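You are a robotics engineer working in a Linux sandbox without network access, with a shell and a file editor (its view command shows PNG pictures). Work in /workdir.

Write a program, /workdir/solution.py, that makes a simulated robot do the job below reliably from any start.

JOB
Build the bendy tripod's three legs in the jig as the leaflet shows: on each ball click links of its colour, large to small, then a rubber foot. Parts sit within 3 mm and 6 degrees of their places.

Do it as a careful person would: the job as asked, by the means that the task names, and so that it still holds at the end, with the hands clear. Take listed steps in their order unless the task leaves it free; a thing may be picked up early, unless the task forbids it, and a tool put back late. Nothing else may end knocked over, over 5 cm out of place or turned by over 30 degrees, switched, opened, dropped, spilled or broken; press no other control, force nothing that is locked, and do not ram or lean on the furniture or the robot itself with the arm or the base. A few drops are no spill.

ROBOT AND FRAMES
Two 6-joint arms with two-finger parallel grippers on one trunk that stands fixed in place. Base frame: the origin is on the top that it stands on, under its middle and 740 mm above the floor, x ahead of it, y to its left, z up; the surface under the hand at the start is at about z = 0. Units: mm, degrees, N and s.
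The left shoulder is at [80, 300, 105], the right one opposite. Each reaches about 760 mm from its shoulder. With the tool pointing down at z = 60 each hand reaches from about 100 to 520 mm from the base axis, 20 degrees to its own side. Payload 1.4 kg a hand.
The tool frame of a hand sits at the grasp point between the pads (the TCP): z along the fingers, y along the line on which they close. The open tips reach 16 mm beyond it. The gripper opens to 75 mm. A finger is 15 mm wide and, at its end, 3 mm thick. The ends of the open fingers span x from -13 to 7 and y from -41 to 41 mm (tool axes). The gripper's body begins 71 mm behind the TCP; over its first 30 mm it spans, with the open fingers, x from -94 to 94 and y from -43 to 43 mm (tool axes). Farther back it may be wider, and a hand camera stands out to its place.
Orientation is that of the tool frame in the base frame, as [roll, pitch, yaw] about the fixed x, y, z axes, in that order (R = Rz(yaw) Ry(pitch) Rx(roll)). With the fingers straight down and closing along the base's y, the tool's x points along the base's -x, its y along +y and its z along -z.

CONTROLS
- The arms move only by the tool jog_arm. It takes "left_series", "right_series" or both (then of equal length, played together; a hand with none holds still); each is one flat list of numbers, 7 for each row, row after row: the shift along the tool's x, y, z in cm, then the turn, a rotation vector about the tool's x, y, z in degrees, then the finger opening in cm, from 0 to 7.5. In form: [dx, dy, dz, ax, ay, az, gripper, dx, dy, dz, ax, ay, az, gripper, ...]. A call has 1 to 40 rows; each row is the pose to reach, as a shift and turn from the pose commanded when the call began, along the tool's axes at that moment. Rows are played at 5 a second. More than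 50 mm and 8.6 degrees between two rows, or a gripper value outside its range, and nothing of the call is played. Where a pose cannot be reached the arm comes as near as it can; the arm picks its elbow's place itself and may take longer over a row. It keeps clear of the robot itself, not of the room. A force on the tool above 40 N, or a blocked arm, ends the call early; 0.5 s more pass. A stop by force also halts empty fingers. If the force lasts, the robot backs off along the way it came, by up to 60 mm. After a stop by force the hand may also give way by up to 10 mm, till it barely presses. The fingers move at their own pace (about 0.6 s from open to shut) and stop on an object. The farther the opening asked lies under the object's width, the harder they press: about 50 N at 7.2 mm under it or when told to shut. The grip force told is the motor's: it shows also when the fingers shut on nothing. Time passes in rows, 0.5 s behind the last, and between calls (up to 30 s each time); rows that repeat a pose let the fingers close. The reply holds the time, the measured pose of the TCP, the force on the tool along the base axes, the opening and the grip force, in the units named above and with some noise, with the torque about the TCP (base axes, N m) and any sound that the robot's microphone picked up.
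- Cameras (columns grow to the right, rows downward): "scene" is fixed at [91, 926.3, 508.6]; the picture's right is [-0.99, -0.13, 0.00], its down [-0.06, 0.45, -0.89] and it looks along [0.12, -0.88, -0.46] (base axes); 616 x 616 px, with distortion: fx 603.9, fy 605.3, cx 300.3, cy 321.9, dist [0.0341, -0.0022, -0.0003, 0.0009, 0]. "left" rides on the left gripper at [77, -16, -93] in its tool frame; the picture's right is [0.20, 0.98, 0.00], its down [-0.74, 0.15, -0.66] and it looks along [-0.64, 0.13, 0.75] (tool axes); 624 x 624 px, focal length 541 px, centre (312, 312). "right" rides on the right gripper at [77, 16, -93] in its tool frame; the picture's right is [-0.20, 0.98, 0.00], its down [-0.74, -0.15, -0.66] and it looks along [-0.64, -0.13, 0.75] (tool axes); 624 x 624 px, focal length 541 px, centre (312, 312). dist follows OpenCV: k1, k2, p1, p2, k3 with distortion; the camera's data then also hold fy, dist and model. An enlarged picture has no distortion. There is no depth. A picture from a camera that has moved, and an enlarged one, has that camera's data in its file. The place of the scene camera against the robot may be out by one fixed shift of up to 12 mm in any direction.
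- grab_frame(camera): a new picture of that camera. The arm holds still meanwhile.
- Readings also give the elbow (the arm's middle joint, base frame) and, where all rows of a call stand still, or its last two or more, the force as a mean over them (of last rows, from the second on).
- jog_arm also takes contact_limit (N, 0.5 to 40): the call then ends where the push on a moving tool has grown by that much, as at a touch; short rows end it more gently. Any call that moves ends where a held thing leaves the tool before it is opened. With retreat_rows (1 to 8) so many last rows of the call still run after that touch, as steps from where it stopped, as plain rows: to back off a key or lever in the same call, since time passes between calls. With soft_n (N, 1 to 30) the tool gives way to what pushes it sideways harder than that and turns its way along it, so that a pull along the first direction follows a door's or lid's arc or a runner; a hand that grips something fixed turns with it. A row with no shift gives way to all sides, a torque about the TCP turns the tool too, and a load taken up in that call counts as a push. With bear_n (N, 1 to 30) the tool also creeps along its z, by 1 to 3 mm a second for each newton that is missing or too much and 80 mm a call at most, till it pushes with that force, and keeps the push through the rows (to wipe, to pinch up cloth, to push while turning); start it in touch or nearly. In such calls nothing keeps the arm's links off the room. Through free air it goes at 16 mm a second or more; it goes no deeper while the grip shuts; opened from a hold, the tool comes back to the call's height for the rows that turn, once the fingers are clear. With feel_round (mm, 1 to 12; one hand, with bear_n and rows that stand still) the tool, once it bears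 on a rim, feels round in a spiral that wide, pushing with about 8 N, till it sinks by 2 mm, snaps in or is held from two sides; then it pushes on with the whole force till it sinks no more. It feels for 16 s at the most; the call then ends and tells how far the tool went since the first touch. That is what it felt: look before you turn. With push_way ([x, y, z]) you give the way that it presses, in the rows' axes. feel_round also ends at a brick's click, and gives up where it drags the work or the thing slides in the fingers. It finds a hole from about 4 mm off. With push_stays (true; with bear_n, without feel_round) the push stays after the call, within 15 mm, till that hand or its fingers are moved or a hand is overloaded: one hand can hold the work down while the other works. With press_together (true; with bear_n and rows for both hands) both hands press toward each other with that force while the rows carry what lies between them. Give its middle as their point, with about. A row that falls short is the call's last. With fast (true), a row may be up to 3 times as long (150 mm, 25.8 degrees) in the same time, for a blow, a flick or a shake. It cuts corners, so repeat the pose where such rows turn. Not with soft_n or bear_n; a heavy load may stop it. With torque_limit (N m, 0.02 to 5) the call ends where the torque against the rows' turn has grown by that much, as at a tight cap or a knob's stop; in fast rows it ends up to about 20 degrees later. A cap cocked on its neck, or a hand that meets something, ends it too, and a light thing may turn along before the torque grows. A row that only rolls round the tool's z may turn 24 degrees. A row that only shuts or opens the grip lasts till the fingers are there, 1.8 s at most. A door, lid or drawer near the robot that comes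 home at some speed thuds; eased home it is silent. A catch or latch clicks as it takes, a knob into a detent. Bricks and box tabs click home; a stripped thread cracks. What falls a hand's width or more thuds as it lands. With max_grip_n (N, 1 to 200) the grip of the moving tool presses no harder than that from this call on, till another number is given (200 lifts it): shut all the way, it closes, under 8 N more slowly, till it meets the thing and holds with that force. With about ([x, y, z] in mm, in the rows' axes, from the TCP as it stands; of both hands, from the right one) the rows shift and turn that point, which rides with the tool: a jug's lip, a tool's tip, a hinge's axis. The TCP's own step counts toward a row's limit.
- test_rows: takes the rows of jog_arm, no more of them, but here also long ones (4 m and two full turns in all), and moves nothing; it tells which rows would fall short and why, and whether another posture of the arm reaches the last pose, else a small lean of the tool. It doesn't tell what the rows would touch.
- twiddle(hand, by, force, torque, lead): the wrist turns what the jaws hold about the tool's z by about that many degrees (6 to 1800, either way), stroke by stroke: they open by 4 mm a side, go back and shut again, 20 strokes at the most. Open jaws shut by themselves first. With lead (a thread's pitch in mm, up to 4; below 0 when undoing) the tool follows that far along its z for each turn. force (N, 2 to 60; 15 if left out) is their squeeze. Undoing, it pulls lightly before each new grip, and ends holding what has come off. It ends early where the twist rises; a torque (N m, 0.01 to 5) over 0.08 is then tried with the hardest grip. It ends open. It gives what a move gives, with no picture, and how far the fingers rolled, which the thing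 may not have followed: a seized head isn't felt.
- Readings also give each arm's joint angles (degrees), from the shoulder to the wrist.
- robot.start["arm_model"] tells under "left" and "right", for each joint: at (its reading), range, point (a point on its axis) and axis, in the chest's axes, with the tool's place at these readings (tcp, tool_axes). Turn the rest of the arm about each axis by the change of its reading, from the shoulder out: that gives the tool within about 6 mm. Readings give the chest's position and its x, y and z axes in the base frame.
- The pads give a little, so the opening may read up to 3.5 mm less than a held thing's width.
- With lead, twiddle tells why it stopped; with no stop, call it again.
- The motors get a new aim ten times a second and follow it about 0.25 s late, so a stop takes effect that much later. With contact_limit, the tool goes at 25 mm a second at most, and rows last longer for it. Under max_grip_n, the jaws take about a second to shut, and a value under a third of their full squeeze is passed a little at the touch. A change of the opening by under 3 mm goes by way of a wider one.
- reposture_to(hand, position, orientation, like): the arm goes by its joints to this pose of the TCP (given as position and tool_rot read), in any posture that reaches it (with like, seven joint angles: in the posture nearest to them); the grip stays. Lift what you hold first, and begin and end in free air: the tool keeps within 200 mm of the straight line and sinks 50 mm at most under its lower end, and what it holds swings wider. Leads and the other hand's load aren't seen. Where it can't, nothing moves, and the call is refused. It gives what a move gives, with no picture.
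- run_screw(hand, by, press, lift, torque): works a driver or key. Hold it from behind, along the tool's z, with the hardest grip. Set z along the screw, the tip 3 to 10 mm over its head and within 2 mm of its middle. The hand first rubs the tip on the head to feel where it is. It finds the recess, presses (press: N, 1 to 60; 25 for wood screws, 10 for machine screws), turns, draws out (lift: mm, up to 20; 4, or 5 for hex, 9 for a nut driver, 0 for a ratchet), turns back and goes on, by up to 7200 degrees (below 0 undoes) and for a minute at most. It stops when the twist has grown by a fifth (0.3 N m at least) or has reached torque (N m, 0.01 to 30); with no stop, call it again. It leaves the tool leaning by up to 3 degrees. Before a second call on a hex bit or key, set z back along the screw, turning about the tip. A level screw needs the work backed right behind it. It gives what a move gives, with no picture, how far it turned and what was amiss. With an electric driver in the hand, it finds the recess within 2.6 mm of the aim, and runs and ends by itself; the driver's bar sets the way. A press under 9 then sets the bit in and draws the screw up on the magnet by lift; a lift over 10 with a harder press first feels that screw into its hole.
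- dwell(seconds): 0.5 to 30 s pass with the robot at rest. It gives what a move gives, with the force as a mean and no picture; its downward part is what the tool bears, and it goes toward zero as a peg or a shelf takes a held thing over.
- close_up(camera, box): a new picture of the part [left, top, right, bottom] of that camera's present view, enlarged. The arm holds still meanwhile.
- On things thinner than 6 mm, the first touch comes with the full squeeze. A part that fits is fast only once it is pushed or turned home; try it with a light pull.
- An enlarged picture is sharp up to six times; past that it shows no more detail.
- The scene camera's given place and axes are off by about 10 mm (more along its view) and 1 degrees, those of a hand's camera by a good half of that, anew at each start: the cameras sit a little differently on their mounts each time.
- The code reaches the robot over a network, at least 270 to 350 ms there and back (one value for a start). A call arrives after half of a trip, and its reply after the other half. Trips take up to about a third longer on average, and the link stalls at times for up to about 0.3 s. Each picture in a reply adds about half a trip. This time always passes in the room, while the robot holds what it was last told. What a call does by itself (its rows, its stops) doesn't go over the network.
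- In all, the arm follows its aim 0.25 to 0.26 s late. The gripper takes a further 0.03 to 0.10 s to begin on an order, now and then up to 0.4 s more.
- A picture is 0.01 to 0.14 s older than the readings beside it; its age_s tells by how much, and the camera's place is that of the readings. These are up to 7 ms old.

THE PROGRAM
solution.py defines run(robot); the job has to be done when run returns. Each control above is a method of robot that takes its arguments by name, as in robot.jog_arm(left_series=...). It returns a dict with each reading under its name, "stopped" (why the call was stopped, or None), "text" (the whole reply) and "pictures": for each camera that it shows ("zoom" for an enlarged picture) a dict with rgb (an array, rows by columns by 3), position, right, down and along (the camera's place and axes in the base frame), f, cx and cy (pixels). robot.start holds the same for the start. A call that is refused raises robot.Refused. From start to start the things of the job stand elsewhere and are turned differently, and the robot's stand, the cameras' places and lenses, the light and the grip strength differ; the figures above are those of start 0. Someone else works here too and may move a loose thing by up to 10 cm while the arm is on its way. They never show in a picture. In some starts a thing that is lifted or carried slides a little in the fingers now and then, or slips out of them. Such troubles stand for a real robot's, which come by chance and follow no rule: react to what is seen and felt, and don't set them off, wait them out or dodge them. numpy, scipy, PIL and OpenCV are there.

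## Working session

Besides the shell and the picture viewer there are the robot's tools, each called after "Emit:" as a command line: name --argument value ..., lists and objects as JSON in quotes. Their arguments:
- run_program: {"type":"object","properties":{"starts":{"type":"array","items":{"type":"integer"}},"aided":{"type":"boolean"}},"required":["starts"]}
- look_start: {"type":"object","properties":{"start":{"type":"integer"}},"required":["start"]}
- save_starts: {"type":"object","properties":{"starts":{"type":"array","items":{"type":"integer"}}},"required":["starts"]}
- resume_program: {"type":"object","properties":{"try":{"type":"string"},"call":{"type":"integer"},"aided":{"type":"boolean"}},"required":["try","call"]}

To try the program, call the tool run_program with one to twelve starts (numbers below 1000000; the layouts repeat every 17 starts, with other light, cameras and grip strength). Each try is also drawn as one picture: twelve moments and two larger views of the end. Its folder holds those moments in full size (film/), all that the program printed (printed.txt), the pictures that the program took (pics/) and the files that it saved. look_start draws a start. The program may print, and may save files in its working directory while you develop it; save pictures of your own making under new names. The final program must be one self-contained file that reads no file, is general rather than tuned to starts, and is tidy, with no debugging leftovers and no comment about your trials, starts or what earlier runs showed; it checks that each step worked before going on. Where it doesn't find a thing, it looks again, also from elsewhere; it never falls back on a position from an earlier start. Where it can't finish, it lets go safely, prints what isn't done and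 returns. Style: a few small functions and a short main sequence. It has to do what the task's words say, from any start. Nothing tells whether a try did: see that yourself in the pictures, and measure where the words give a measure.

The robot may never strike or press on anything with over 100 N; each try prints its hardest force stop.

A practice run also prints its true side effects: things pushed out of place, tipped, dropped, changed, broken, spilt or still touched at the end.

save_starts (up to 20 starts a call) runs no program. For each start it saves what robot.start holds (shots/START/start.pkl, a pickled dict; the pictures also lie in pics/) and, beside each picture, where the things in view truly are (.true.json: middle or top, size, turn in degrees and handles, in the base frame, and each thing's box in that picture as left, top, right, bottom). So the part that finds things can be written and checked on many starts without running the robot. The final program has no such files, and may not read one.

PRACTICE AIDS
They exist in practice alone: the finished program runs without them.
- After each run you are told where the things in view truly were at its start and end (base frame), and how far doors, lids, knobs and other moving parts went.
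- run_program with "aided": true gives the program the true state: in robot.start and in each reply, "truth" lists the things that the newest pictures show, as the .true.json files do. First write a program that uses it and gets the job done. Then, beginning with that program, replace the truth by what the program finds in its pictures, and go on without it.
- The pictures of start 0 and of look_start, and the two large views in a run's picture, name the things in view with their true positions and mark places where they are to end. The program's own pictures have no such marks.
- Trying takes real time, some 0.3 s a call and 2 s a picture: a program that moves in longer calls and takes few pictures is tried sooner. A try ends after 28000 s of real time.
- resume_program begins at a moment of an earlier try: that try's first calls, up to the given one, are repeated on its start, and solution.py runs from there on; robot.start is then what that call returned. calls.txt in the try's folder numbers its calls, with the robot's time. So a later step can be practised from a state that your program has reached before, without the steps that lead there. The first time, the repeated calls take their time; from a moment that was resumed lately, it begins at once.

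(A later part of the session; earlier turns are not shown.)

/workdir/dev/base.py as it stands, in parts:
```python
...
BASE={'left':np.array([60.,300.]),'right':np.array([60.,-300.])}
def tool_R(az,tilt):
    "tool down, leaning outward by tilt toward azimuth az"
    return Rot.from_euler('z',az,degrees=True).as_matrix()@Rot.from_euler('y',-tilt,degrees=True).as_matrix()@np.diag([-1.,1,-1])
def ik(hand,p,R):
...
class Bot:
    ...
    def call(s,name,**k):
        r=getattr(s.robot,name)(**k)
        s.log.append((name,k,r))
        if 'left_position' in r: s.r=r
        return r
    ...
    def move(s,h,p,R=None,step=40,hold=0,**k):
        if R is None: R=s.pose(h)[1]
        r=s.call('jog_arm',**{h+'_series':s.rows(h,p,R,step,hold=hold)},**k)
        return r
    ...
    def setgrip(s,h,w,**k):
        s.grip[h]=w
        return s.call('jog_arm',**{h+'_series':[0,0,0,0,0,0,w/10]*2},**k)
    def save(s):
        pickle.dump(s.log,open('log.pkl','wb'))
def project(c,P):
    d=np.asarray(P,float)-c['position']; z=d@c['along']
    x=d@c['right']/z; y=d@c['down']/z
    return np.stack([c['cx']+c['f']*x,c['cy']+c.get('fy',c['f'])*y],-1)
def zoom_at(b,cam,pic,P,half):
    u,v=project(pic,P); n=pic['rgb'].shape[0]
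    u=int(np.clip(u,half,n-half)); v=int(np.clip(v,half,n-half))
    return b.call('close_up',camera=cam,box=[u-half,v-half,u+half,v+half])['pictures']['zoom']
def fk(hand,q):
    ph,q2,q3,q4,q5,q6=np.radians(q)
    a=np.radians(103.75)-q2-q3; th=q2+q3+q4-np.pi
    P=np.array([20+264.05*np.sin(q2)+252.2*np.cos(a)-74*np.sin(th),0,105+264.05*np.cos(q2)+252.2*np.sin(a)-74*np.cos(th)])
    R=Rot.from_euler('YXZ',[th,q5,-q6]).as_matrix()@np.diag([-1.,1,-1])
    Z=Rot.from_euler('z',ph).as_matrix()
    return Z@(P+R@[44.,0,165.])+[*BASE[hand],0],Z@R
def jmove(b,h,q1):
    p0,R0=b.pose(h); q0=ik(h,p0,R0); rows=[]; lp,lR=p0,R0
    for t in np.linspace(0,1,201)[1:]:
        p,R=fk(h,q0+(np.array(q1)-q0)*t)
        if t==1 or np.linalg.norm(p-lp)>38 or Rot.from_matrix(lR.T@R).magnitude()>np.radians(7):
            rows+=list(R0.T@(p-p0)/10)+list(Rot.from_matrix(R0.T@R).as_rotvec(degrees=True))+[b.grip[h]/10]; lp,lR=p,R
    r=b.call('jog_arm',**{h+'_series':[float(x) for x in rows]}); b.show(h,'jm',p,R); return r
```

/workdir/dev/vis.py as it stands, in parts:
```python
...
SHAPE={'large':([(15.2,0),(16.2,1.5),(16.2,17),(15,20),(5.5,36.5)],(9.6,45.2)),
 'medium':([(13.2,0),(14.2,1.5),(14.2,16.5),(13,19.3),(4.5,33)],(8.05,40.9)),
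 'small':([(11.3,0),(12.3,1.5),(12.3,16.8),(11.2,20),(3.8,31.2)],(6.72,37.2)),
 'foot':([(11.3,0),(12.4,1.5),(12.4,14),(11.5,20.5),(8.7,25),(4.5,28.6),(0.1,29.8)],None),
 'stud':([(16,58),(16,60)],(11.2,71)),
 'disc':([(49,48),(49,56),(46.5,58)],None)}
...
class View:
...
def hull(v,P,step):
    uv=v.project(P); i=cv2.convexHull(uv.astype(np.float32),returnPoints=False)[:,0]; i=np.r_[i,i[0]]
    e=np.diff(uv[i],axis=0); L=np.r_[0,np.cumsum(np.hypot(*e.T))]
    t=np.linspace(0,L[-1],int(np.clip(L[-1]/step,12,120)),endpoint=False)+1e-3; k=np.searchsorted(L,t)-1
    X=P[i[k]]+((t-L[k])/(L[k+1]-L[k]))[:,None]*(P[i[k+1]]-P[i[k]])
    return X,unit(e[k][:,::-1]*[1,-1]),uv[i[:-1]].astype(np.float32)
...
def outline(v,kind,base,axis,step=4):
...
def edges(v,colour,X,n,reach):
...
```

```bash
cd /workdir; cat > dev/fing.py <<'E'
import sys; sys.path.insert(0,'dev')
from base import *; from vis import *
from scipy.optimize import least_squares
def finger(w,sg,G):
    return np.array([[x,sg*(w/2+y),z] for z,xs,t in ((G[0],(G[1],G[2]),G[3]),(-12,(G[4],G[5]),G[6])) for x in xs for y in (G[7],t)])
G=np.array([16,6,-7,3,6,-31,8.5,0])
ims=[];D=[]
for run,M in (('runs/007_start12',{'left':[9.1,-5,-11.1],'right':[9,7,-7]}),('runs/007_start1',{'left':[-11,-6.4,2],'right':[3,-2.4,0]})):
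  L=pickle.load(open(run+'/log.pkl','rb'))
  for h in BASE:
    seen=[]
    for n,k,r in L:
        if 'left_position' in r: st=r
        w=st[h+'_gripper_width']
        if h in r.get('pictures',{}) and round(w/10) not in seen:
            seen.append(round(w/10)); v=View(r['pictures'][h])
            p=np.array(st[h+'_position']); R=Rot.from_euler('xyz',st[h+'_tool_rot'],degrees=True).as_matrix()
            v.p=R.T@(v.p-p)+M[h]; v.R=R.T@v.R
            for sg in ((1,-1) if w>60 else (1,) if w<5 else ()):
                X,nn,poly=hull(v,finger(w,sg,G),3); c=v.project(np.array([0,sg*w/2,6.])).astype(int)
                im=cv2.resize(((v.rgb[c[1]-60:c[1]+60,c[0]-60:c[0]+60,::-1]/255)**.5*255).astype(np.uint8),None,fx=2.5,fy=2.5,interpolation=cv2.INTER_CUBIC)
                cv2.polylines(im,[((poly-c+60.5)*2.5).astype(np.int32)],True,(0,255,0)); ims.append(im)
cv2.imwrite('pics/a.png',np.vstack([np.hstack(ims[:6]),np.hstack(ims[6:])]))
E
python3 dev/fing.py
```

```text
(no output)
```

View /workdir/pics/a.png

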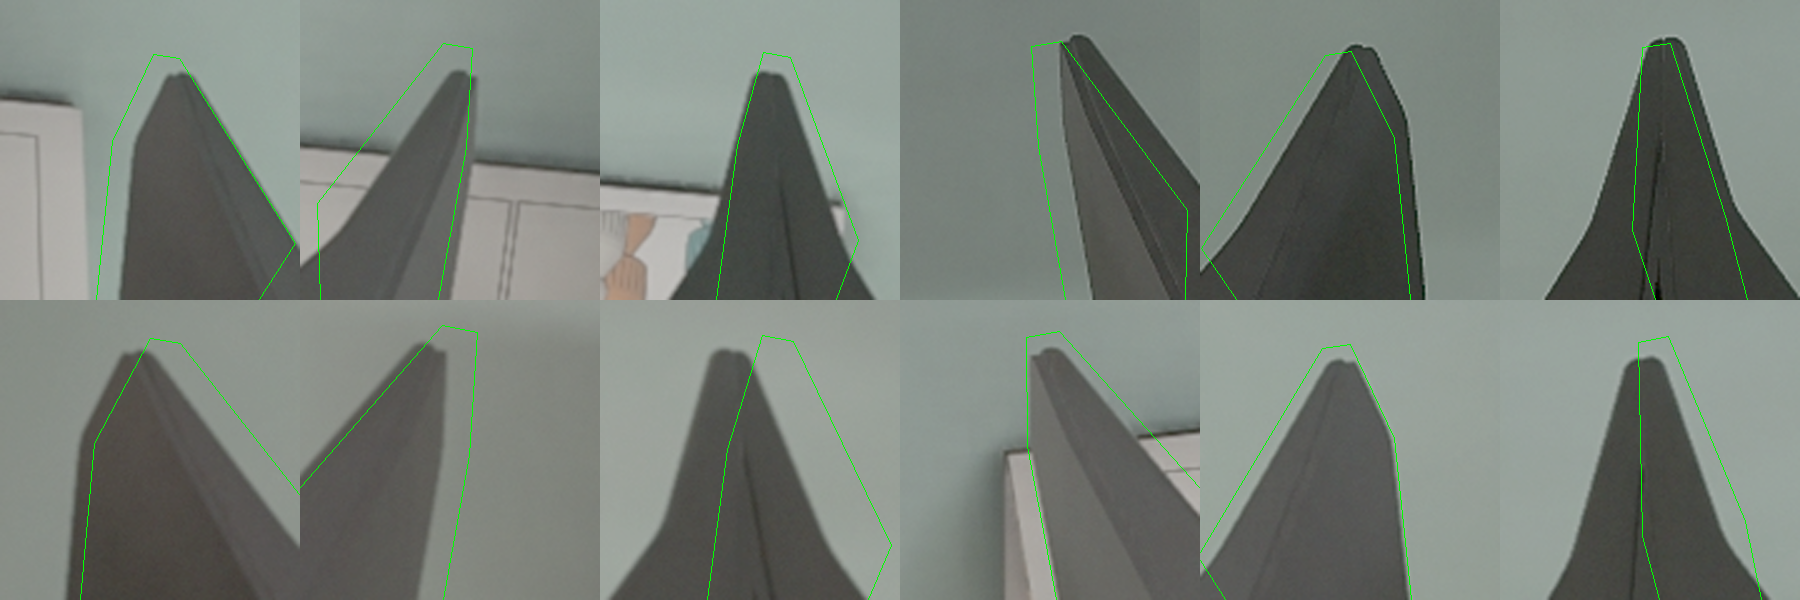

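```bash
cd /workdir; cat > dev/jm2.py <<'E'
import sys; sys.path.insert(0,'dev')
from base import *; from vis import View
from scipy.optimize import least_squares
run=sys.argv[1]
objs,res,B=pickle.load(open(run+'/ba.pkl','rb')); L=pickle.load(open(run+'/log.pkl','rb'))
out={}
for h in BASE:
    D=[]; G={}
    for r in res:
        if r['h']!=h: continue
        G.setdefault(round(r['st'][h+'_gripper_width']/10),[]).append((L[r['i']][2]['pictures'][h]['rgb'].mean(2),r['st'][h+'_gripper_width']))
        if len(r['O'])<4: continue
        p=np.array(r['st'][h+'_position']); R=Rot.from_euler('xyz',r['st'][h+'_tool_rot'],degrees=True).as_matrix(); q=ik(h,p,R)
        X=np.vstack([o[1][::12] for o in r['O']]); d=(X-r['p'])@r['R']
        D.append((q,R.T@(r['p0']-p),R.T@r['R0'],X,d[:,:2]/d[:,2:],r))
    mp=np.mean([d[1] for d in D],0); mR=Rot.from_matrix([d[2] for d in D]).mean().as_matrix()
    tips=[]
    for k,g in G.items():
        w=np.mean([x[1] for x in g]); im=np.percentile([x[0] for x in g],75,axis=0)
        for sg in ((1,-1) if k else (0,)):
            P=np.array([5.5,sg*(w/2+1.2),15.3]); d=(P-mp)@mR; u,v=(311.5+541*d[:2]/d[2]).astype(int)
            W=im[v-50:v+70,u-50:u+50]; t=(np.percentile(W,5)+np.percentile(W,70))/2; ys,xs=np.nonzero(W<t); m=ys<ys.min()+3
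            tips.append((P,np.array([xs[m].mean()+u-50,ys.min()+v-50.5])))
    def cam(x,q):
        p,R=fk(h,q+x[:6]); return p+R@(mp+x[6:9]),R@Rot.from_rotvec(x[9:12],degrees=True).as_matrix()@mR
    def f(x):
        o=[]
        for q,_,_,X,uv,r in D:
            p,R=cam(x,q); d=(X-p)@R; o.append((d[:,:2]/d[:,2:]-uv).ravel()*541/np.sqrt(len(X)))
        for P,uv in tips:
            d=(P-mp-x[6:9])@Rot.from_rotvec(x[9:12],degrees=True).as_matrix()@mR; o.append(2*(311.5+541*d[:2]/d[2]-uv))
        return np.r_[np.concatenate(o),x/np.r_[[3]*6,[6]*3,[.7]*3]*1.5]
    s=least_squares(f,np.zeros(12)); print(h,np.sqrt(2*s.cost/len(D)),s.x,s.fun[-18:-12]/2); out[h]=s.x.round(2).tolist()
print('CAL=',out)
E
python3 dev/jm2.py runs/007_start1; python3 dev/jm2.py runs/007_start12
```

```text
left 3.235420890123893 [ -0.93   0.27   0.62  -1.05   1.94   0.9  -11.47  -3.4    1.8   -0.09   0.69   0.28] [ 0.03  0.79 -0.6  -0.85  0.83  0.28]
right 3.7473026650230903 [ 0.78  0.39  0.34 -0.2  -2.56 -3.79  1.44 -1.08  0.6   0.65  0.42  0.49] [ 0.17  0.72 -1.27  0.04  1.51 -0.67]
CAL= {'left': [-0.93, 0.27, 0.62, -1.05, 1.94, 0.9, -11.47, -3.4, 1.8, -0.09, 0.69, 0.28], 'right': [0.78, 0.39, 0.34, -0.2, -2.56, -3.79, 1.44, -1.08, 0.6, 0.65, 0.42, 0.49]}
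left 3.817262219673821 [ 0.09  0.65  0.07  0.81  1.1   1.8   8.52 -6.57 -8.44 -0.65  0.05  0.13] [ 0.06  0.63 -1.54 -0.18  0.89 -0.36]
right 4.07220931942185 [ 1.11 -0.15  0.54 -1.52 -1.07  0.6   8.13  1.47 -6.89 -0.3  -0.24 -1.22] [-1.12  0.23 -3.01  1.42  4.07 -0.62]
CAL= {'left': [0.09, 0.65, 0.07, 0.81, 1.1, 1.8, 8.52, -6.57, -8.44, -0.65, 0.05, 0.13], 'right': [1.11, -0.15, 0.54, -1.52, -1.07, 0.6, 8.13, 1.47, -6.89, -0.3, -0.24, -1.22]}
```

```bash
cd /workdir; cat > dev/exp.py <<'E'
from scipy.optimize import least_squares
import builtins
_out=open('dbg.txt','w')
def print(*a): builtins.print(*a,file=_out,flush=True)
CAL= {'left': [-0.93, 0.27, 0.62, -1.05, 1.94, 0.9, -11.47, -3.4, 1.8, -0.09, 0.69, 0.28], 'right': [0.78, 0.39, 0.34, -0.2, -2.56, -3.79, 1.44, -1.08, 0.6, 0.65, 0.42, 0.49]}
UP=np.array([0,0,1.])
SHAPE.update({'large':([(15.6,0),(16.4,1.5),(16.5,16.3),(15.2,20.5),(5.7,36.6)],(9.7,45.3)),
 'medium':([(13.7,0),(14.4,1.2),(14.5,16),(13.4,19.4),(4.9,33.4)],(8.2,41.2)),
 'small':([(11.4,0),(12.4,1),(12.5,16),(11.5,20),(3.9,31.3)],(6.85,37.2)),
 'foot':([(11.8,0),(12.4,1.8),(12.5,13.4),(11.4,21.8),(8.7,26.5),(4.5,29.2),(0.1,29.8)],None),
 'stud':([(16,57.6),(16.5,59.7)],(11.35,70.8))})
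def true_pose(b,h): return fk(h,ik(h,*b.pose(h))+CAL[h][:6])
def read_pose(h,p,R): return fk(h,ik(h,p,R)-CAL[h][:6])
def tgo(b,h,p,R,n=1,**k):
    for i in range(n): b.move(h,*read_pose(h,p,R),**k)
    st(b,h,'tgo',p)
def st(b,h,tag,p=None):
    pt,R=true_pose(b,h); r=b.r
    extra=[l for l in r['text'].split('\n') if not l.startswith(('left','right','chest','clock'))]
    print(len(b.log)-1,tag,r['clock'],pt,Rot.from_matrix(R).as_euler('xyz',degrees=True),'' if p is None else pt-p,'F',r[h+'_wrist_force'],r[h+'_torque'],'w',r[h+'_gripper_width'],r[h+'_gripper_force'],extra)
def look(b,h):
    r=b.call('grab_frame',camera=h); v=View(r['pictures'][h]); p,R=b.pose(h); pt,Rt=true_pose(b,h); x=np.array(CAL[h])
    v.p=pt+Rt@(R.T@(v.p-p)+x[6:9]); v.R=Rt@Rot.from_rotvec(x[9:12],degrees=True).as_matrix()@R.T@v.R; v.truth=r.get('truth')
    v.dbg=v.rgb[...,::-1].copy(); v.name=f'v{len(b.log)-1:03d}.png'
    return v
def locate(v,kind,col,base,axis,sig=(10,10,10,.01),reaches=(20,12,7,4,3)):
    base=np.array(base,float); x=np.zeros(6); sg=np.r_[sig[:3],[sig[3]]*3]
    pose=lambda x:(base+x[:3],Rot.from_rotvec(x[3:],degrees=True))
    for reach in reaches:
        p,Q=pose(x); X,n,_=outline(v,kind,p,Q.apply(axis)); at,ok=edges(v,col,X,n,reach)
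        if ok.sum()<5: break
        Xl=Q.inv().apply(X[ok]-p)
        def f(x): p,Q=pose(x); return np.r_[((v.project(p+Q.apply(Xl))-at[ok])*n[ok]).sum(1),x/sg]
        s=least_squares(f,x,loss='cauchy',f_scale=reach/5); x=s.x
    p,Q=pose(x)
    for u,o in zip(v.project(X),ok): cv2.circle(v.dbg,tuple(np.round(u).astype(int)),1,(0,255,0) if o else (0,0,255),-1)
    cv2.imwrite(v.name,v.dbg)
    print('   locate',kind,col,p,Q.apply(axis)*57.3,'ok',ok.mean().round(2))
    return p,Q.apply(axis)
def truth(v,*keys):
    print('   truth',[(t['name'],t['centre'],t['tilt'],t['foot_top_z']) for t in v.truth if any(k in t['name'] for k in keys)])
def azim(h,P): v=np.array(P[:2])-BASE[h]; return np.degrees(np.arctan2(v[1],v[0]))
def pick(b,h,kind,col,P,tilt=25,az=None):
    az=azim(h,P) if az is None else az
    R=tool_R(az,tilt); e=np.array([np.cos(np.radians(az)),np.sin(np.radians(az)),0]); P=np.array([*P,0.])
    b.grip[h]=55
    jmove(b,h,ik(h,*read_pose(h,P+UP*150,R)))
    tgo(b,h,P+UP*75,R); v=look(b,h); P,_=locate(v,kind,col,P,UP)
    tgo(b,h,P+UP*20-e*4,R,n=2); v=look(b,h); P,_=locate(v,kind,col,P,UP)
    tgo(b,h,P+UP*19.5-e*4,R)
    b.setgrip(h,0); st(b,h,'shut'); p,Rt=true_pose(b,h); held=Rt.T@(P-p),Rt.T@UP
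    tgo(b,h,p+UP*140,R); v=look(b,h); p,Rt=true_pose(b,h)
    B,A=locate(v,kind,col,p+Rt@held[0],Rt@held[1],(3,3,3,3)); print('   held',held,Rt.T@(B-p),Rt.T@A); truth(v,kind)
    return Rt.T@(B-p),Rt.T@A
def hold_pose(held,P,az,tilt=25):
    R=tool_R(az,tilt); R=Rot.align_vectors([UP],[R@held[1]])[0].as_matrix()@R
    return P-R@held[0],R
def hover(b,h,kind,col,held,under,U,off=(0,0,0)):
    rb,hb=SHAPE[under][1]; az=azim(h,U)
    p,R=hold_pose(held,U+UP*(hb+rb+35),az); jmove(b,h,ik(h,*read_pose(h,p,R)))
    for dz in (10,4):
        tgo(b,h,*hold_pose(held,U+UP*(hb+rb+dz)+off,az),n=2); v=look(b,h); p,Rt=true_pose(b,h)
        U,_=locate(v,under,col if col!='black' else 'orange',U,UP,(4,4,2,.01))
        B,A=locate(v,kind,col,p+Rt@held[0],Rt@held[1],(2,2,2,2),(5,3,3)); held=Rt.T@(B-p),Rt.T@A; truth(v,kind)
    tgo(b,h,*hold_pose(held,U+UP*(hb+rb+2)+off,az),n=2)
    return held,U
def nudge(b,h,d,**k):
    R=true_pose(b,h)[1]; r=b.call('jog_arm',**{h+'_series':[*map(float,R.T@np.array(d)/10),0,0,0,b.grip[h]/10]},**k); st(b,h,'nudge'); return r
E
cat > dev/e5.py <<'E'
def run(robot):
    b=Bot(robot); h='left'
    try:
        tgo(b,h,[300,300,160],tool_R(0,20))
        held=pick(b,h,'large','orange',(320,295))
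        held,U=hover(b,h,'large','orange',held,'stud',np.array([310,-20,0.]))
        sc=robot.start['pictures']['scene']
        zoom_at(b,'scene',sc,U+UP*100,51)
        for i in range(16):
            r=nudge(b,h,[0,0,-2])
            if r['stopped'] or r[h+'_wrist_force'][2]>32: break
            if i%4==3: v=look(b,h); truth(v,'large or')
        v=look(b,h); truth(v,'large or')
        zoom_at(b,'scene',sc,U+UP*100,51)
    finally: b.save()
E
cat > dev/mk.sh <<'E'
cd /workdir; cat dev/base.py dev/vis.py dev/exp.py dev/$1.py > solution.py
E
sh dev/mk.sh e5
```

```text
(no output)
```

Emit:
run_program --starts '[1]' --aided true

```text
start 1: the program ran to its end; ended at 48 s after 43 calls; force stops 0; side effects: tri head is still touched; picture: runs/008_start1/film.png
truly, at the start (base frame, mm): large orange link middle [320.0, 295.0, 27.0], turned -158.0 degrees; medium orange link middle [341.0, -268.0, 25.0], turned -100.0 degrees; small orange link middle [175.0, -81.0, 22.0], turned -15.0 degrees; rubber foot middle [340.0, -177.0, 15.0], turned -78.0 degrees; large teal link middle [174.0, -389.0, 27.0], turned -66.0 degrees; medium teal link middle [250.0, 79.0, 25.0], turned -116.0 degrees; small teal link middle [183.0, -200.0, 22.0], turned -129.0 degrees; rubber foot middle [200.0, 297.0, 15.0], turned -160.0 degrees; large white link middle [116.0, 35.0, 27.0], turned -31.0 degrees; medium white link middle [386.0, 42.0, 25.0], turned 163.0 degrees; small white link middle [276.0, -160.0, 22.0], turned -116.0 degrees; rubber foot middle [279.0, 154.0, 15.0], turned 170.0 degrees; leaflet middle [557.0, -29.0, 133.0], turned -88.0 degrees; bendy tripod head middle [279.0, -20.0, 46.0], turned -90.0 degrees
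truly, at the end (base frame, mm): large orange link middle [306.0, 366.0, 27.0], turned -161.0 degrees; medium orange link middle [341.0, -268.0, 25.0], turned -100.0 degrees; small orange link middle [175.0, -81.0, 22.0], turned -15.0 degrees; rubber foot middle [340.0, -177.0, 15.0], turned -78.0 degrees; large teal link middle [174.0, -389.0, 27.0], turned -66.0 degrees; medium teal link middle [250.0, 79.0, 25.0], turned -116.0 degrees; small teal link middle [183.0, -200.0, 22.0], turned -129.0 degrees; rubber foot middle [200.0, 297.0, 15.0], turned -160.0 degrees; large white link middle [116.0, 35.0, 27.0], turned -31.0 degrees; medium white link middle [386.0, 42.0, 25.0], turned 163.0 degrees; small white link middle [276.0, -160.0, 22.0], turned -116.0 degrees; bendy tripod head middle [280.0, -21.0, 46.0], turned -90.0 degrees; leaflet middle [557.0, -29.0, 133.0], turned -88.0 degrees
```

```bash
cd /workdir; cat runs/008_start1/dbg.txt; ls runs/008_start1
```

```text
1 tgo 1.8 [302.09 300.08 160.27] [179.84  19.88 179.71] [2.09 0.08 0.27] F [1.8, -0.5, 1.0] [0.05, 0.06, -0.04] w 75.0 0.2 []
2 jm left t 3.5 [317.5 294.4 153.7] [-177.6, 24.7, -178.9]  err [-0.19  1.45  0.21] [-0.04  0.11  0.26] F [0.1, 0.1, 0.2] w 55.0 0.1 None 
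3 tgo 4.8 [316.16 293.91  76.16] [-179.86   25.5   178.98] [-3.84 -1.09  1.16] F [0.7, 0.1, 1.9] [-0.02, 0.03, -0.03] w 55.0 0.1 []
   locate large orange [320. 295.   0.] [ 0.   0.  57.3] ok 0.0
6 tgo 8.2 [316.31 295.62  18.86] [-179.95   24.79  178.98] [ 0.31  0.54 -1.14] F [0.0, 0.1, 0.6] [0.01, 0.0, 0.04] w 55.0 0.1 []
   locate large orange [320. 295.   0.] [ 0.   0.  57.3] ok 0.0
8 tgo 10.1 [316.82 294.71  18.87] [179.95  24.89 178.78] [ 0.82 -0.37 -0.63] F [-0.9, 0.8, 0.6] [0.02, 0.03, 0.0] w 55.0 0.1 []
9 shut 11.8 [315.91 294.92  17.99] [179.85  24.9  178.88]  F [0.1, 0.2, 0.6] [0.0, -0.03, 0.0] w 0.0 38.5 []
10 tgo 13.6 [315.44 292.8  156.75] [179.95  24.81 178.88] [-0.47 -2.13 -1.24] F [-3.1, -0.4, -1.8] [-0.01, -0.04, 0.04] w 0.0 38.7 []
   locate large orange [319.51 292.84 138.76] [ 0.09  0.09 57.3 ] ok 0.0
   held (array([ 3.86,  0.11, 18.04]), array([-0.42,  0.  , -0.91])) [ 3.86  0.11 18.04] [-0.42  0.   -0.91]
   truth [('large orange link', [306.0, 366.0, 27.0], 0, [0.0, 55.0]), ('large teal link', [174.0, -389.0, 27.0], 0, [0.0, 55.0]), ('large white link', [116.0, 35.0, 27.0], 0, [0.0, 55.0])]
12 jm left t 17.1 [307.  -14.1 138.1] [-177.9, 24.8, 129.8]  err [ 0.73  1.02 -1.2 ] [-0.02 -0.13 -0.01] F [-0.7, 0.7, 0.4] w 0.0 38.4 None 
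14 tgo 19.4 [307.56 -16.15 111.34] [179.84  25.09 127.98] [0.2  0.72 1.21] F [-0.8, 0.4, 0.4] [-0.01, 0.03, 0.03] w 0.0 39.0 []
   locate stud orange [311.37 -20.73  -1.64] [ 0.   0.  57.3] ok 1.0
   locate large orange [310.24 -19.33  93.37] [-0.12  0.15 57.3 ] ok 0.0
   truth [('large orange link', [306.0, 366.0, 27.0], 0, [0.0, 55.0]), ('large teal link', [174.0, -389.0, 27.0], 0, [0.0, 55.0]), ('large white link', [116.0, 35.0, 27.0], 0, [0.0, 55.0])]
17 tgo 22.5 [309.56 -17.08 102.96] [179.64  24.99 127.98] [0.84 0.52 0.46] F [-2.6, 1.8, -1.0] [-0.01, -0.03, 0.02] w 0.0 38.3 []
   locate stud orange [311.31 -20.37  -1.57] [ 0.   0.  57.3] ok 1.0
   locate large orange [312.27 -20.19  84.97] [-0.2  -0.04 57.3 ] ok 0.02
   truth [('large orange link', [306.0, 366.0, 27.0], 0, [0.0, 55.0]), ('large teal link', [174.0, -389.0, 27.0], 0, [0.0, 55.0]), ('large white link', [116.0, 35.0, 27.0], 0, [0.0, 55.0])]
20 tgo 25.5 [308.45 -17.03  98.7 ] [-179.95   24.38  127.68] [-0.22  0.21 -1.87] F [-2.4, 2.6, -1.3] [-0.02, 0.02, -0.02] w 0.0 38.2 []
22 nudge 27.1 [308.93 -17.63  97.49] [-179.95   24.38  127.68]  F [0.2, 0.1, -0.2] [-0.01, -0.03, 0.02] w 0.0 38.7 []
23 nudge 28.3 [309.81 -17.62  96.6 ] [-179.95   24.48  127.78]  F [-1.5, 1.5, -0.5] [0.08, 0.0, 0.02] w 0.0 39.0 []
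24 nudge 29.4 [310.01 -17.72  96.5 ] [-179.95   24.58  127.78]  F [-0.5, 0.0, 3.3] [0.02, 0.05, 0.03] w 0.0 38.6 []
25 nudge 30.5 [309.7  -18.02  96.3 ] [-179.95   24.58  127.78]  F [0.4, -0.5, 5.5] [0.05, 0.06, 0.01] w 0.0 38.7 []
   truth [('large orange link', [306.0, 366.0, 27.0], 0, [0.0, 55.0])]
27 nudge 32.3 [310.   -17.61  96.3 ] [-179.86   24.88  127.88]  F [-0.4, -1.5, 5.1] [0.04, 0.05, 0.0] w 0.0 38.5 []
28 nudge 33.4 [309.59 -17.8   96.21] [-179.86   25.28  127.78]  F [-0.1, -0.3, 6.2] [0.08, 0.02, 0.01] w 0.0 38.2 []
29 nudge 34.5 [310.08 -18.3   96.11] [-179.87   25.38  127.78]  F [1.2, -1.2, 2.3] [0.03, 0.03, 0.03] w 0.0 38.3 []
30 nudge 35.6 [310.08 -18.61  96.11] [-179.86   25.38  127.78]  F [-0.7, 0.6, 6.3] [0.04, 0.01, 0.01] w 0.0 38.7 []
   truth [('large orange link', [306.0, 366.0, 27.0], 0, [0.0, 55.0])]
32 nudge 37.5 [309.07 -19.1   96.13] [-179.87   25.78  127.67]  F [-0.6, 0.6, 6.5] [0.06, 0.07, 0.01] w 0.0 38.3 []
33 nudge 38.6 [308.77 -19.39  95.93] [-179.87   25.79  127.67]  F [-0.5, 1.7, 9.0] [0.03, 0.02, -0.02] w 0.0 38.8 []
34 nudge 39.7 [309.17 -19.09  95.73] [-179.87   25.88  127.67]  F [-1.5, 2.4, 9.4] [0.07, 0.0, -0.01] w 0.0 38.6 []
35 nudge 40.9 [309.26 -18.99  95.74] [-179.88   25.99  127.77]  F [-1.4, 0.8, 10.6] [0.1, 0.03, 0.0] w 0.0 38.3 []
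   truth [('large orange link', [306.0, 366.0, 27.0], 0, [0.0, 55.0])]
37 nudge 42.5 [309.15 -18.67  95.46] [-179.89   26.59  127.77]  F [-2.2, 1.3, 10.3] [0.07, 0.05, 0.01] w 0.0 38.6 []
38 nudge 43.6 [309.65 -18.36  95.36] [-179.89   26.58  127.76]  F [-3.4, 3.0, 12.2] [0.08, -0.02, -0.01] w 0.0 38.3 []
39 nudge 44.7 [309.45 -18.46  95.27] [-179.89   26.88  127.76]  F [-2.3, 2.3, 11.3] [0.07, 0.0, -0.01] w 0.0 38.7 []
40 nudge 45.8 [309.24 -18.45  95.18] [-179.9    27.08  127.76]  F [-1.9, 3.0, 12.6] [0.09, 0.0, 0.03] w 0.0 38.5 []
   truth [('large orange link', [306.0, 366.0, 27.0], 0, [0.0, 55.0])]
   truth [('large orange link', [306.0, 366.0, 27.0], 0, [0.0, 55.0])]
calls.txt
dbg.txt
film
film.png
log.pkl
pics
printed.txt
solution.py
v004.png
v007.png
v011.png
v015.png
v018.png
```

```bash
cd /workdir; python3 - <<'E'
s=open('dev/exp.py').read()
s=s.replace("""    tgo(b,h,P+UP*75,R); v=look(b,h); P,_=locate(v,kind,col,P,UP)
""","""    for i in range(2):
        tgo(b,h,P+UP*85,R); v=look(b,h); tr=v.truth+b.call('grab_frame',camera='scene')['truth']
        c=min([np.array([*t['centre'][:2],0]) for t in tr if (kind+' '+col in t['name'] or kind=='foot' and 'foot' in t['name'])]+[P+500],key=lambda c:np.linalg.norm(c-P))
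        if np.linalg.norm(c-P)<10 or np.linalg.norm(c-P)>200: break
        P=c
    P,_=locate(v,kind,col,P,UP)
""")
s=s.replace("if any(k in t['name'] for k in keys)","if any(k in t['name'] for k in keys) and t['centre'][2]>30")
s=s.replace("Rot.from_matrix(R).as_euler('xyz',degrees=True),''","(Rot.from_matrix(R).as_euler('xyz',degrees=True)%360-[180,0,0]).round(1),''")
open('dev/exp.py','w').write(s)
E
cat > dev/e5.py <<'E'
def run(robot):
    b=Bot(robot); h='left'
    try:
        tgo(b,h,[300,300,160],tool_R(0,20))
        held=pick(b,h,'large','orange',(320,295))
        held,U=hover(b,h,'large','orange',held,'stud',np.array([310,-20,0.]))
        sc=robot.start['pictures']['scene']
        zoom_at(b,'scene',sc,U+UP*100,51)
        for i in range(22):
            r=nudge(b,h,[0,0,-4])
            if r['stopped'] or r[h+'_wrist_force'][2]>32 or 'click' in r['text']: break
            if i%4==3: v=look(b,h); truth(v,'large or')
        v=look(b,h); truth(v,'large or')
        zoom_at(b,'scene',sc,U+UP*100,51)
    finally: b.save()
E
sh dev/mk.sh e5
```

```text
(no output)
```

Emit:
run_program --starts '[1]' --aided true

```text
start 1: the program ran to its end; ended at 55 s after 51 calls; force stops 0; side effects: tri orange large is still touched; picture: runs/009_start1/film.png
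truly, at the start (base frame, mm): large orange link middle [320.0, 295.0, 27.0], turned -158.0 degrees; medium orange link middle [341.0, -268.0, 25.0], turned -100.0 degrees; small orange link middle [175.0, -81.0, 22.0], turned -15.0 degrees; rubber foot middle [340.0, -177.0, 15.0], turned -78.0 degrees; large teal link middle [174.0, -389.0, 27.0], turned -66.0 degrees; medium teal link middle [250.0, 79.0, 25.0], turned -116.0 degrees; small teal link middle [183.0, -200.0, 22.0], turned -129.0 degrees; rubber foot middle [200.0, 297.0, 15.0], turned -160.0 degrees; large white link middle [116.0, 35.0, 27.0], turned -31.0 degrees; medium white link middle [386.0, 42.0, 25.0], turned 163.0 degrees; small white link middle [276.0, -160.0, 22.0], turned -116.0 degrees; rubber foot middle [279.0, 154.0, 15.0], turned 170.0 degrees; leaflet middle [557.0, -29.0, 133.0], turned -88.0 degrees; bendy tripod head middle [279.0, -20.0, 46.0], turned -90.0 degrees
truly, at the end (base frame, mm): large orange link middle [311.0, -21.0, 95.0], turned 151.0 degrees; medium orange link middle [341.0, -268.0, 25.0], turned -100.0 degrees; small orange link middle [175.0, -81.0, 22.0], turned -15.0 degrees; rubber foot middle [340.0, -177.0, 15.0], turned -78.0 degrees; large teal link middle [174.0, -389.0, 27.0], turned -66.0 degrees; medium teal link middle [250.0, 79.0, 25.0], turned -116.0 degrees; small teal link middle [183.0, -200.0, 22.0], turned -129.0 degrees; rubber foot middle [200.0, 297.0, 15.0], turned -160.0 degrees; large white link middle [116.0, 35.0, 27.0], turned -31.0 degrees; medium white link middle [386.0, 42.0, 25.0], turned 163.0 degrees; small white link middle [276.0, -160.0, 22.0], turned -116.0 degrees; bendy tripod head middle [280.0, -21.0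, 46.0], turned -90.0 degrees; leaflet middle [557.0, -29.0, 133.0], turned -88.0 degrees
```

```bash
cd /workdir; cat runs/009_start1/dbg.txt; ls runs/009_start1
```

```text
1 tgo 1.6 [303.11 300.07 161.68] [ -0.3  20.2 179.6] [3.11 0.07 1.68] F [1.3, 0.0, 1.1] [0.02, 0.01, -0.06] w 75.0 0.2 []
2 jm left t 3.3 [315.6 294.6 151.7] [-177.6, 24.4, -178.9]  err [-2.09  1.65 -1.79] [-0.05  0.41  0.26] F [0.1, 0.1, 0.2] w 55.0 0.1 None 
3 tgo 4.5 [317.5  294.69  85.42] [  0.2  25.4 179.3] [-2.5  -0.31  0.42] F [1.4, 0.0, 1.8] [-0.03, 0.04, -0.02] w 55.0 0.1 []
   locate large orange [323.81 297.28  -4.4 ] [ 0.  -0.  57.3] ok 0.61
7 tgo 8.2 [319.63 298.36  15.06] [ -0.1  24.9 178.8] [-0.19  1.01 -0.53] F [0.1, 0.1, 0.7] [0.02, 0.01, 0.05] w 55.0 0.1 []
   locate large orange [323.04 298.51  -4.97] [ 0.   0.  57.3] ok 0.62
9 tgo 10.2 [320.02 298.46  14.86] [ -0.1  24.9 178.8] [ 0.98 -0.13  0.33] F [0.2, -0.7, 0.2] [0.04, 0.02, 0.03] w 55.0 0.1 []
10 shut 11.9 [319.92 298.26  14.58] [ -0.3  24.8 178.7]  F [-0.9, 0.1, 1.7] [0.02, 0.03, 0.01] w 31.8 54.1 []
11 tgo 13.6 [318.32 296.29 151.1 ] [  0.   24.7 179.1] [-1.6  -1.97 -3.48] F [-1.4, 0.8, -1.7] [0.01, -0.05, -0.02] w 31.8 53.4 []
   locate large orange [318.33 297.07 132.18] [ 6.81  1.4  56.88] ok 0.64
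   held (array([ 5.37,  0.24, 19.06]), array([-0.42,  0.  , -0.91])) [ 7.91  0.79 17.19] [-0.52  0.03 -0.85]
   truth [('large orange link', [315.0, 296.0, 164.0], 1, [136.0, 191.0])]
13 jm left t 17.4 [308.4 -15.6 138.3] [-179.0, 31.3, 129.3]  err [ 1.69  1.81 -1.44] [-0.12  0.16  0.01] F [-1.2, 2.6, -2.0] w 31.8 53.6 None 
15 tgo 19.7 [308.09 -18.11 111.5 ] [ -1.9  31.5 127.1] [0.47 0.91 0.59] F [-1.2, 0.9, 0.1] [0.05, -0.04, -0.03] w 31.8 53.7 []
   locate stud orange [311.67 -20.67  -1.61] [ 0.   0.  57.3] ok 0.95
   locate large orange [310.99 -19.9   93.72] [-5.07  3.41 56.97] ok 0.61
   truth [('large orange link', [307.0, -18.0, 122.0], 6, [93.0, 152.0])]
18 tgo 22.6 [310.12 -19.68 102.72] [  0.2  25.7 128.4] [-0.24  0.27  0.13] F [-0.2, 0.1, -1.4] [-0.03, -0.02, -0.02] w 31.8 53.9 []
   locate stud orange [310.82 -20.65  -0.92] [ 0.   0.  57.3] ok 0.74
   locate large orange [311.58 -20.65  84.49] [-0.29  0.44 57.3 ] ok 0.54
   truth [('large orange link', [310.0, -20.0, 113.0], 0, [86.0, 141.0])]
21 tgo 25.6 [311.02 -20.41 103.3 ] [  0.1  25.5 128. ] [ 1.56 -0.6   1.84] F [0.0, -0.1, -0.1] [0.02, -0.01, 0.02] w 31.8 54.0 []
23 nudge 27.3 [310.48 -20.76  99.21] [  0.1  25.5 128. ]  F [-0.2, 0.3, 0.4] [0.01, 0.03, -0.01] w 31.8 54.3 []
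24 nudge 28.4 [310.64 -20.72  95.41] [  0.1  25.5 128. ]  F [0.6, -0.1, 1.4] [0.05, -0.01, -0.01] w 31.8 53.8 []
25 nudge 29.5 [309.92 -19.76  91.12] [  0.1  25.3 128. ]  F [-0.3, 0.3, 1.5] [-0.01, 0.02, 0.03] w 31.8 53.7 []
26 nudge 30.6 [309.77 -20.01  86.22] [  0.1  25.2 128. ]  F [-0.3, 1.1, 0.3] [0.03, 0.0, 0.05] w 31.8 54.3 []
   truth [('large orange link', [310.0, -20.0, 97.0], 1, [70.0, 125.0])]
28 nudge 32.3 [308.75 -20.47  84.1 ] [  0.4  25.3 128. ]  F [-1.1, 1.9, 0.1] [-0.09, 0.02, -0.09] w 31.8 54.2 ['heard: snap']
29 nudge 33.4 [308.85 -20.37  84.11] [  0.4  25.5 128. ]  F [0.3, 0.9, 5.4] [-0.05, 0.27, -0.07] w 31.8 54.2 []
30 nudge 34.5 [308.65 -20.67  83.9 ] [  0.5  25.5 128. ]  F [-0.5, 1.2, 6.6] [-0.03, 0.24, -0.07] w 31.8 53.2 []
31 nudge 35.6 [308.64 -20.67  83.7 ] [  0.5  25.5 128. ]  F [-0.3, 2.0, 8.3] [-0.03, 0.2, -0.07] w 31.8 54.3 []
   truth [('large orange link', [310.0, -21.0, 95.0], 0, [68.0, 123.0])]
33 nudge 37.5 [308.53 -20.76  83.72] [  0.5  26.  128. ]  F [0.1, 2.2, 9.9] [0.15, 0.22, -0.12] w 31.8 54.1 []
34 nudge 38.9 [308.43 -20.85  83.52] [  0.5  26.1 128. ]  F [-0.3, 2.3, 11.2] [0.2, 0.28, -0.15] w 31.8 54.1 []
35 nudge 40.0 [308.42 -20.74  83.34] [  0.5  26.5 128. ]  F [-0.8, 1.8, 13.0] [0.2, 0.28, -0.11] w 31.8 53.9 []
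36 nudge 41.1 [308.2  -20.71  82.97] [  0.5  27.3 128. ]  F [-0.8, 3.2, 14.0] [0.24, 0.23, -0.11] w 31.8 54.2 []
   truth [('large orange link', [310.0, -21.0, 95.0], 0, [68.0, 123.0])]
38 nudge 42.8 [308.09 -20.8   82.79] [  0.5  27.8 127.9]  F [-2.2, 3.9, 15.5] [0.24, 0.19, -0.17] w 31.8 54.0 []
39 nudge 43.9 [308.39 -20.6   82.49] [  0.5  27.8 128. ]  F [-2.9, 5.3, 17.8] [0.16, 0.16, -0.06] w 31.8 53.8 []
40 nudge 44.9 [308.08 -21.09  82.41] [  0.4  28.2 127.9]  F [-2.4, 5.2, 19.4] [0.3, 0.25, -0.24] w 31.5 54.2 []
41 nudge 46.0 [308.17 -21.08  82.12] [  0.4  28.4 127.8]  F [-3.1, 6.4, 21.4] [0.28, 0.22, -0.12] w 31.7 53.5 []
   truth [('large orange link', [310.0, -21.0, 95.0], 0, [68.0, 123.0])]
43 nudge 47.8 [308.16 -21.17  81.93] [  0.4  28.7 127.8]  F [-4.0, 6.5, 21.7] [0.19, 0.22, -0.14] w 31.7 54.3 []
44 nudge 48.9 [307.85 -21.15  81.55] [  0.4  29.2 127.8]  F [-5.1, 7.6, 22.8] [0.28, 0.22, -0.14] w 31.7 53.6 []
45 nudge 50.0 [307.93 -21.02  78.85] [  0.4  29.1 127.8]  F [-5.0, 8.7, 24.9] [0.23, 0.24, -0.19] w 31.7 54.6 []
46 nudge 51.1 [307.91 -21.31  77.46] [  0.4  29.2 127.7]  F [-5.6, 9.5, 25.9] [0.18, 0.29, -0.22] w 31.7 53.8 []
   truth [('large orange link', [311.0, -21.0, 95.0], 0, [68.0, 123.0])]
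48 nudge 52.8 [307.8  -21.29  77.17] [  0.4  29.6 127.7]  F [-5.6, 9.9, 28.2] [0.19, 0.23, -0.21] w 31.7 54.4 []
49 nudge 53.9 [307.69 -21.18  77.19] [  0.3  30.1 127.7]  F [-6.9, 10.8, 29.0] [0.19, 0.26, -0.19] w 31.7 54.0 []
   truth [('large orange link', [311.0, -21.0, 95.0], 0, [68.0, 123.0])]
calls.txt
dbg.txt
film
film.png
log.pkl
pics
printed.txt
solution.py
v004.png
v008.png
v012.png
v016.png
v019.png
```

```bash
cd /workdir; python3 -c "
import cv2,glob,numpy as np
d='runs/009_start1/'
f=sorted(glob.glob(d+'v*.png')); f=f[1:]+sorted(glob.glob(d+'pics/*zoom.png'))
g=[cv2.resize(cv2.imread(x),(624,624)) for x in f]
cv2.imwrite('pics/a.png',np.vstack([np.hstack(g[:3]),np.hstack(g[3:6])]))"
```

```text
(no output)
```

View /workdir/pics/a.png

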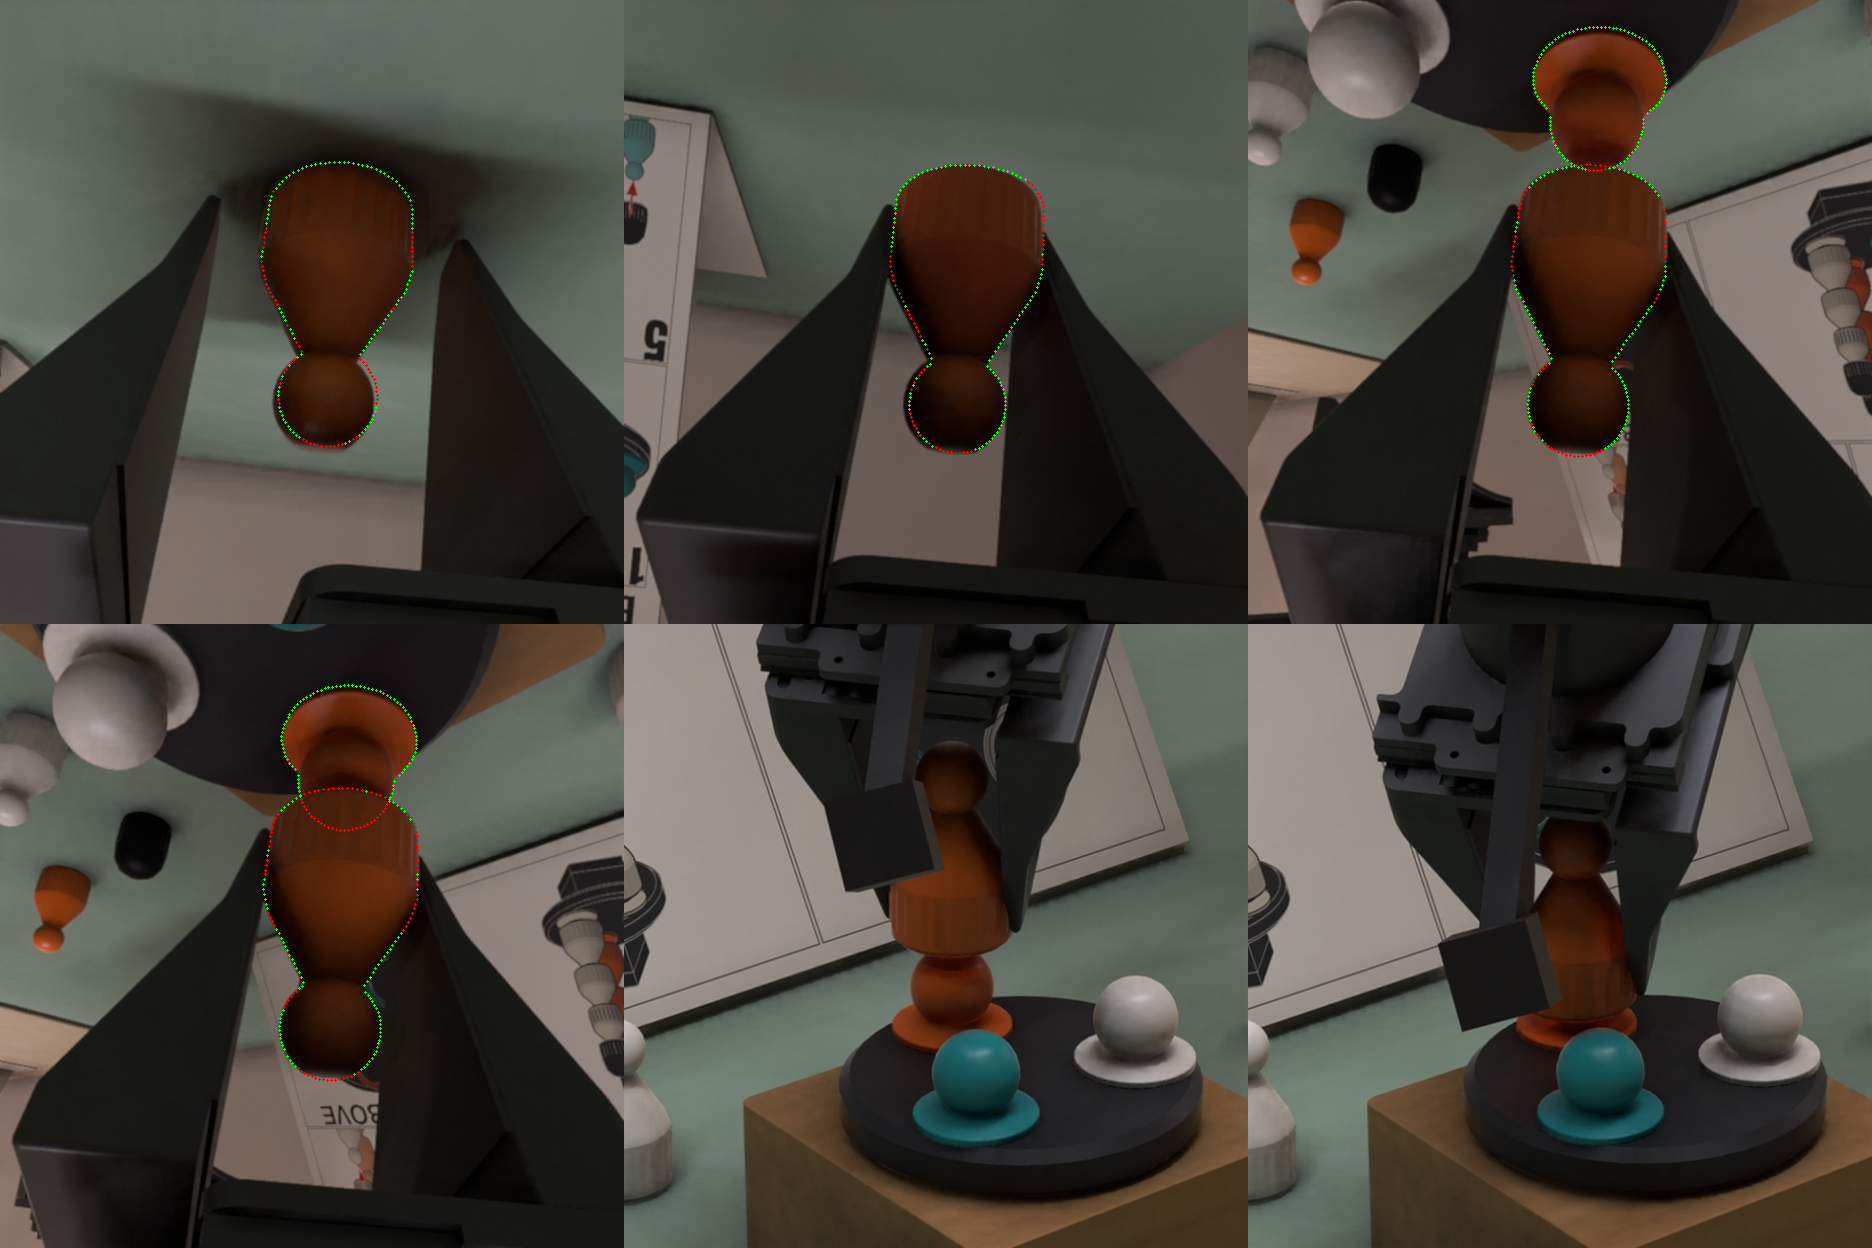

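```bash
cd /workdir; cat >> dev/exp.py <<'E'
def turn(b,h,rv,about,n=2):
    p,R=true_pose(b,h); Q=Rot.from_rotvec(rv,degrees=True); p1=about+Q.apply(p-about)
    rows=[]
    for i in range(1,n+1): rows+=[*map(float,R.T@(p1-p)/10*i/n),*map(float,R.T@np.array(rv)*i/n),b.grip[h]/10]
    b.call('jog_arm',**{h+'_series':rows}); st(b,h,'turn')
def tr(b,h,key): truth(look(b,h),key)
E
cat > dev/e6.py <<'E'
def run(robot):
    b=Bot(robot); h='left'; b.grip[h]=0
    try:
        turn(b,h,[7,0,0],np.array([311,-20.6,88])); nudge(b,h,[-1.5,0,0]); tr(b,h,'large or')
        for i in range(22):
            r=nudge(b,h,[0,0,-3])
            if r['stopped'] or r[h+'_wrist_force'][2]>32 or 'snap' in r['text']: break
            if i%4==3: tr(b,h,'large or')
        tr(b,h,'large or')
        b.setgrip(h,45); tr(b,h,'large or')
        b.setgrip(h,0); tr(b,h,'large or')
        C=np.array([310.5,-20.5,71])
        for k in range(2): turn(b,h,[-7,0,0],C); tr(b,h,'large or')
        for k in range(2): turn(b,h,[0,7,0],C); tr(b,h,'large or')
        b.setgrip(h,45); tr(b,h,'large or')
        b.setgrip(h,0)
        for i in range(5): nudge(b,h,[0,0,8]); tr(b,h,'large or')
    finally: b.save()
E
sh dev/mk.sh e6
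```

```text
(no output)
```

Emit:
resume_program --try "009_start1" --call 21 --aided true

```text
start 1: the program ran to its end; ended at 82 s after 56 calls; force stops 1, the hardest at 40 N; side effects: tri head was pushed out of place; tri head is still touched; tri orange large is still touched; picture: runs/010_start1/film.png
truly, at the start (base frame, mm): large orange link middle [320.0, 295.0, 27.0], turned -158.0 degrees; medium orange link middle [341.0, -268.0, 25.0], turned -100.0 degrees; small orange link middle [175.0, -81.0, 22.0], turned -15.0 degrees; rubber foot middle [340.0, -177.0, 15.0], turned -78.0 degrees; large teal link middle [174.0, -389.0, 27.0], turned -66.0 degrees; medium teal link middle [250.0, 79.0, 25.0], turned -116.0 degrees; small teal link middle [183.0, -200.0, 22.0], turned -129.0 degrees; rubber foot middle [200.0, 297.0, 15.0], turned -160.0 degrees; large white link middle [116.0, 35.0, 27.0], turned -31.0 degrees; medium white link middle [386.0, 42.0, 25.0], turned 163.0 degrees; small white link middle [276.0, -160.0, 22.0], turned -116.0 degrees; rubber foot middle [279.0, 154.0, 15.0], turned 170.0 degrees; leaflet middle [557.0, -29.0, 133.0], turned -88.0 degrees; bendy tripod head middle [279.0, -20.0, 46.0], turned -90.0 degrees
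truly, at the end (base frame, mm): large orange link middle [315.0, -17.0, 123.0], turned 171.0 degrees; medium orange link middle [341.0, -268.0, 25.0], turned -100.0 degrees; small orange link middle [175.0, -81.0, 22.0], turned -15.0 degrees; rubber foot middle [340.0, -177.0, 15.0], turned -78.0 degrees; large teal link middle [174.0, -389.0, 27.0], turned -66.0 degrees; medium teal link middle [250.0, 79.0, 25.0], turned -116.0 degrees; small teal link middle [183.0, -200.0, 22.0], turned -129.0 degrees; rubber foot middle [200.0, 297.0, 15.0], turned -160.0 degrees; large white link middle [116.0, 35.0, 27.0], turned -31.0 degrees; medium white link middle [386.0, 42.0, 25.0], turned 163.0 degrees; small white link middle [276.0, -160.0, 22.0], turned -116.0 degrees; bendy tripod head middle [279.0, -18.0, 73.0], turned -90.0 degrees; leaflet middle [557.0, -29.0, 133.0], turned -88.0 degrees
```

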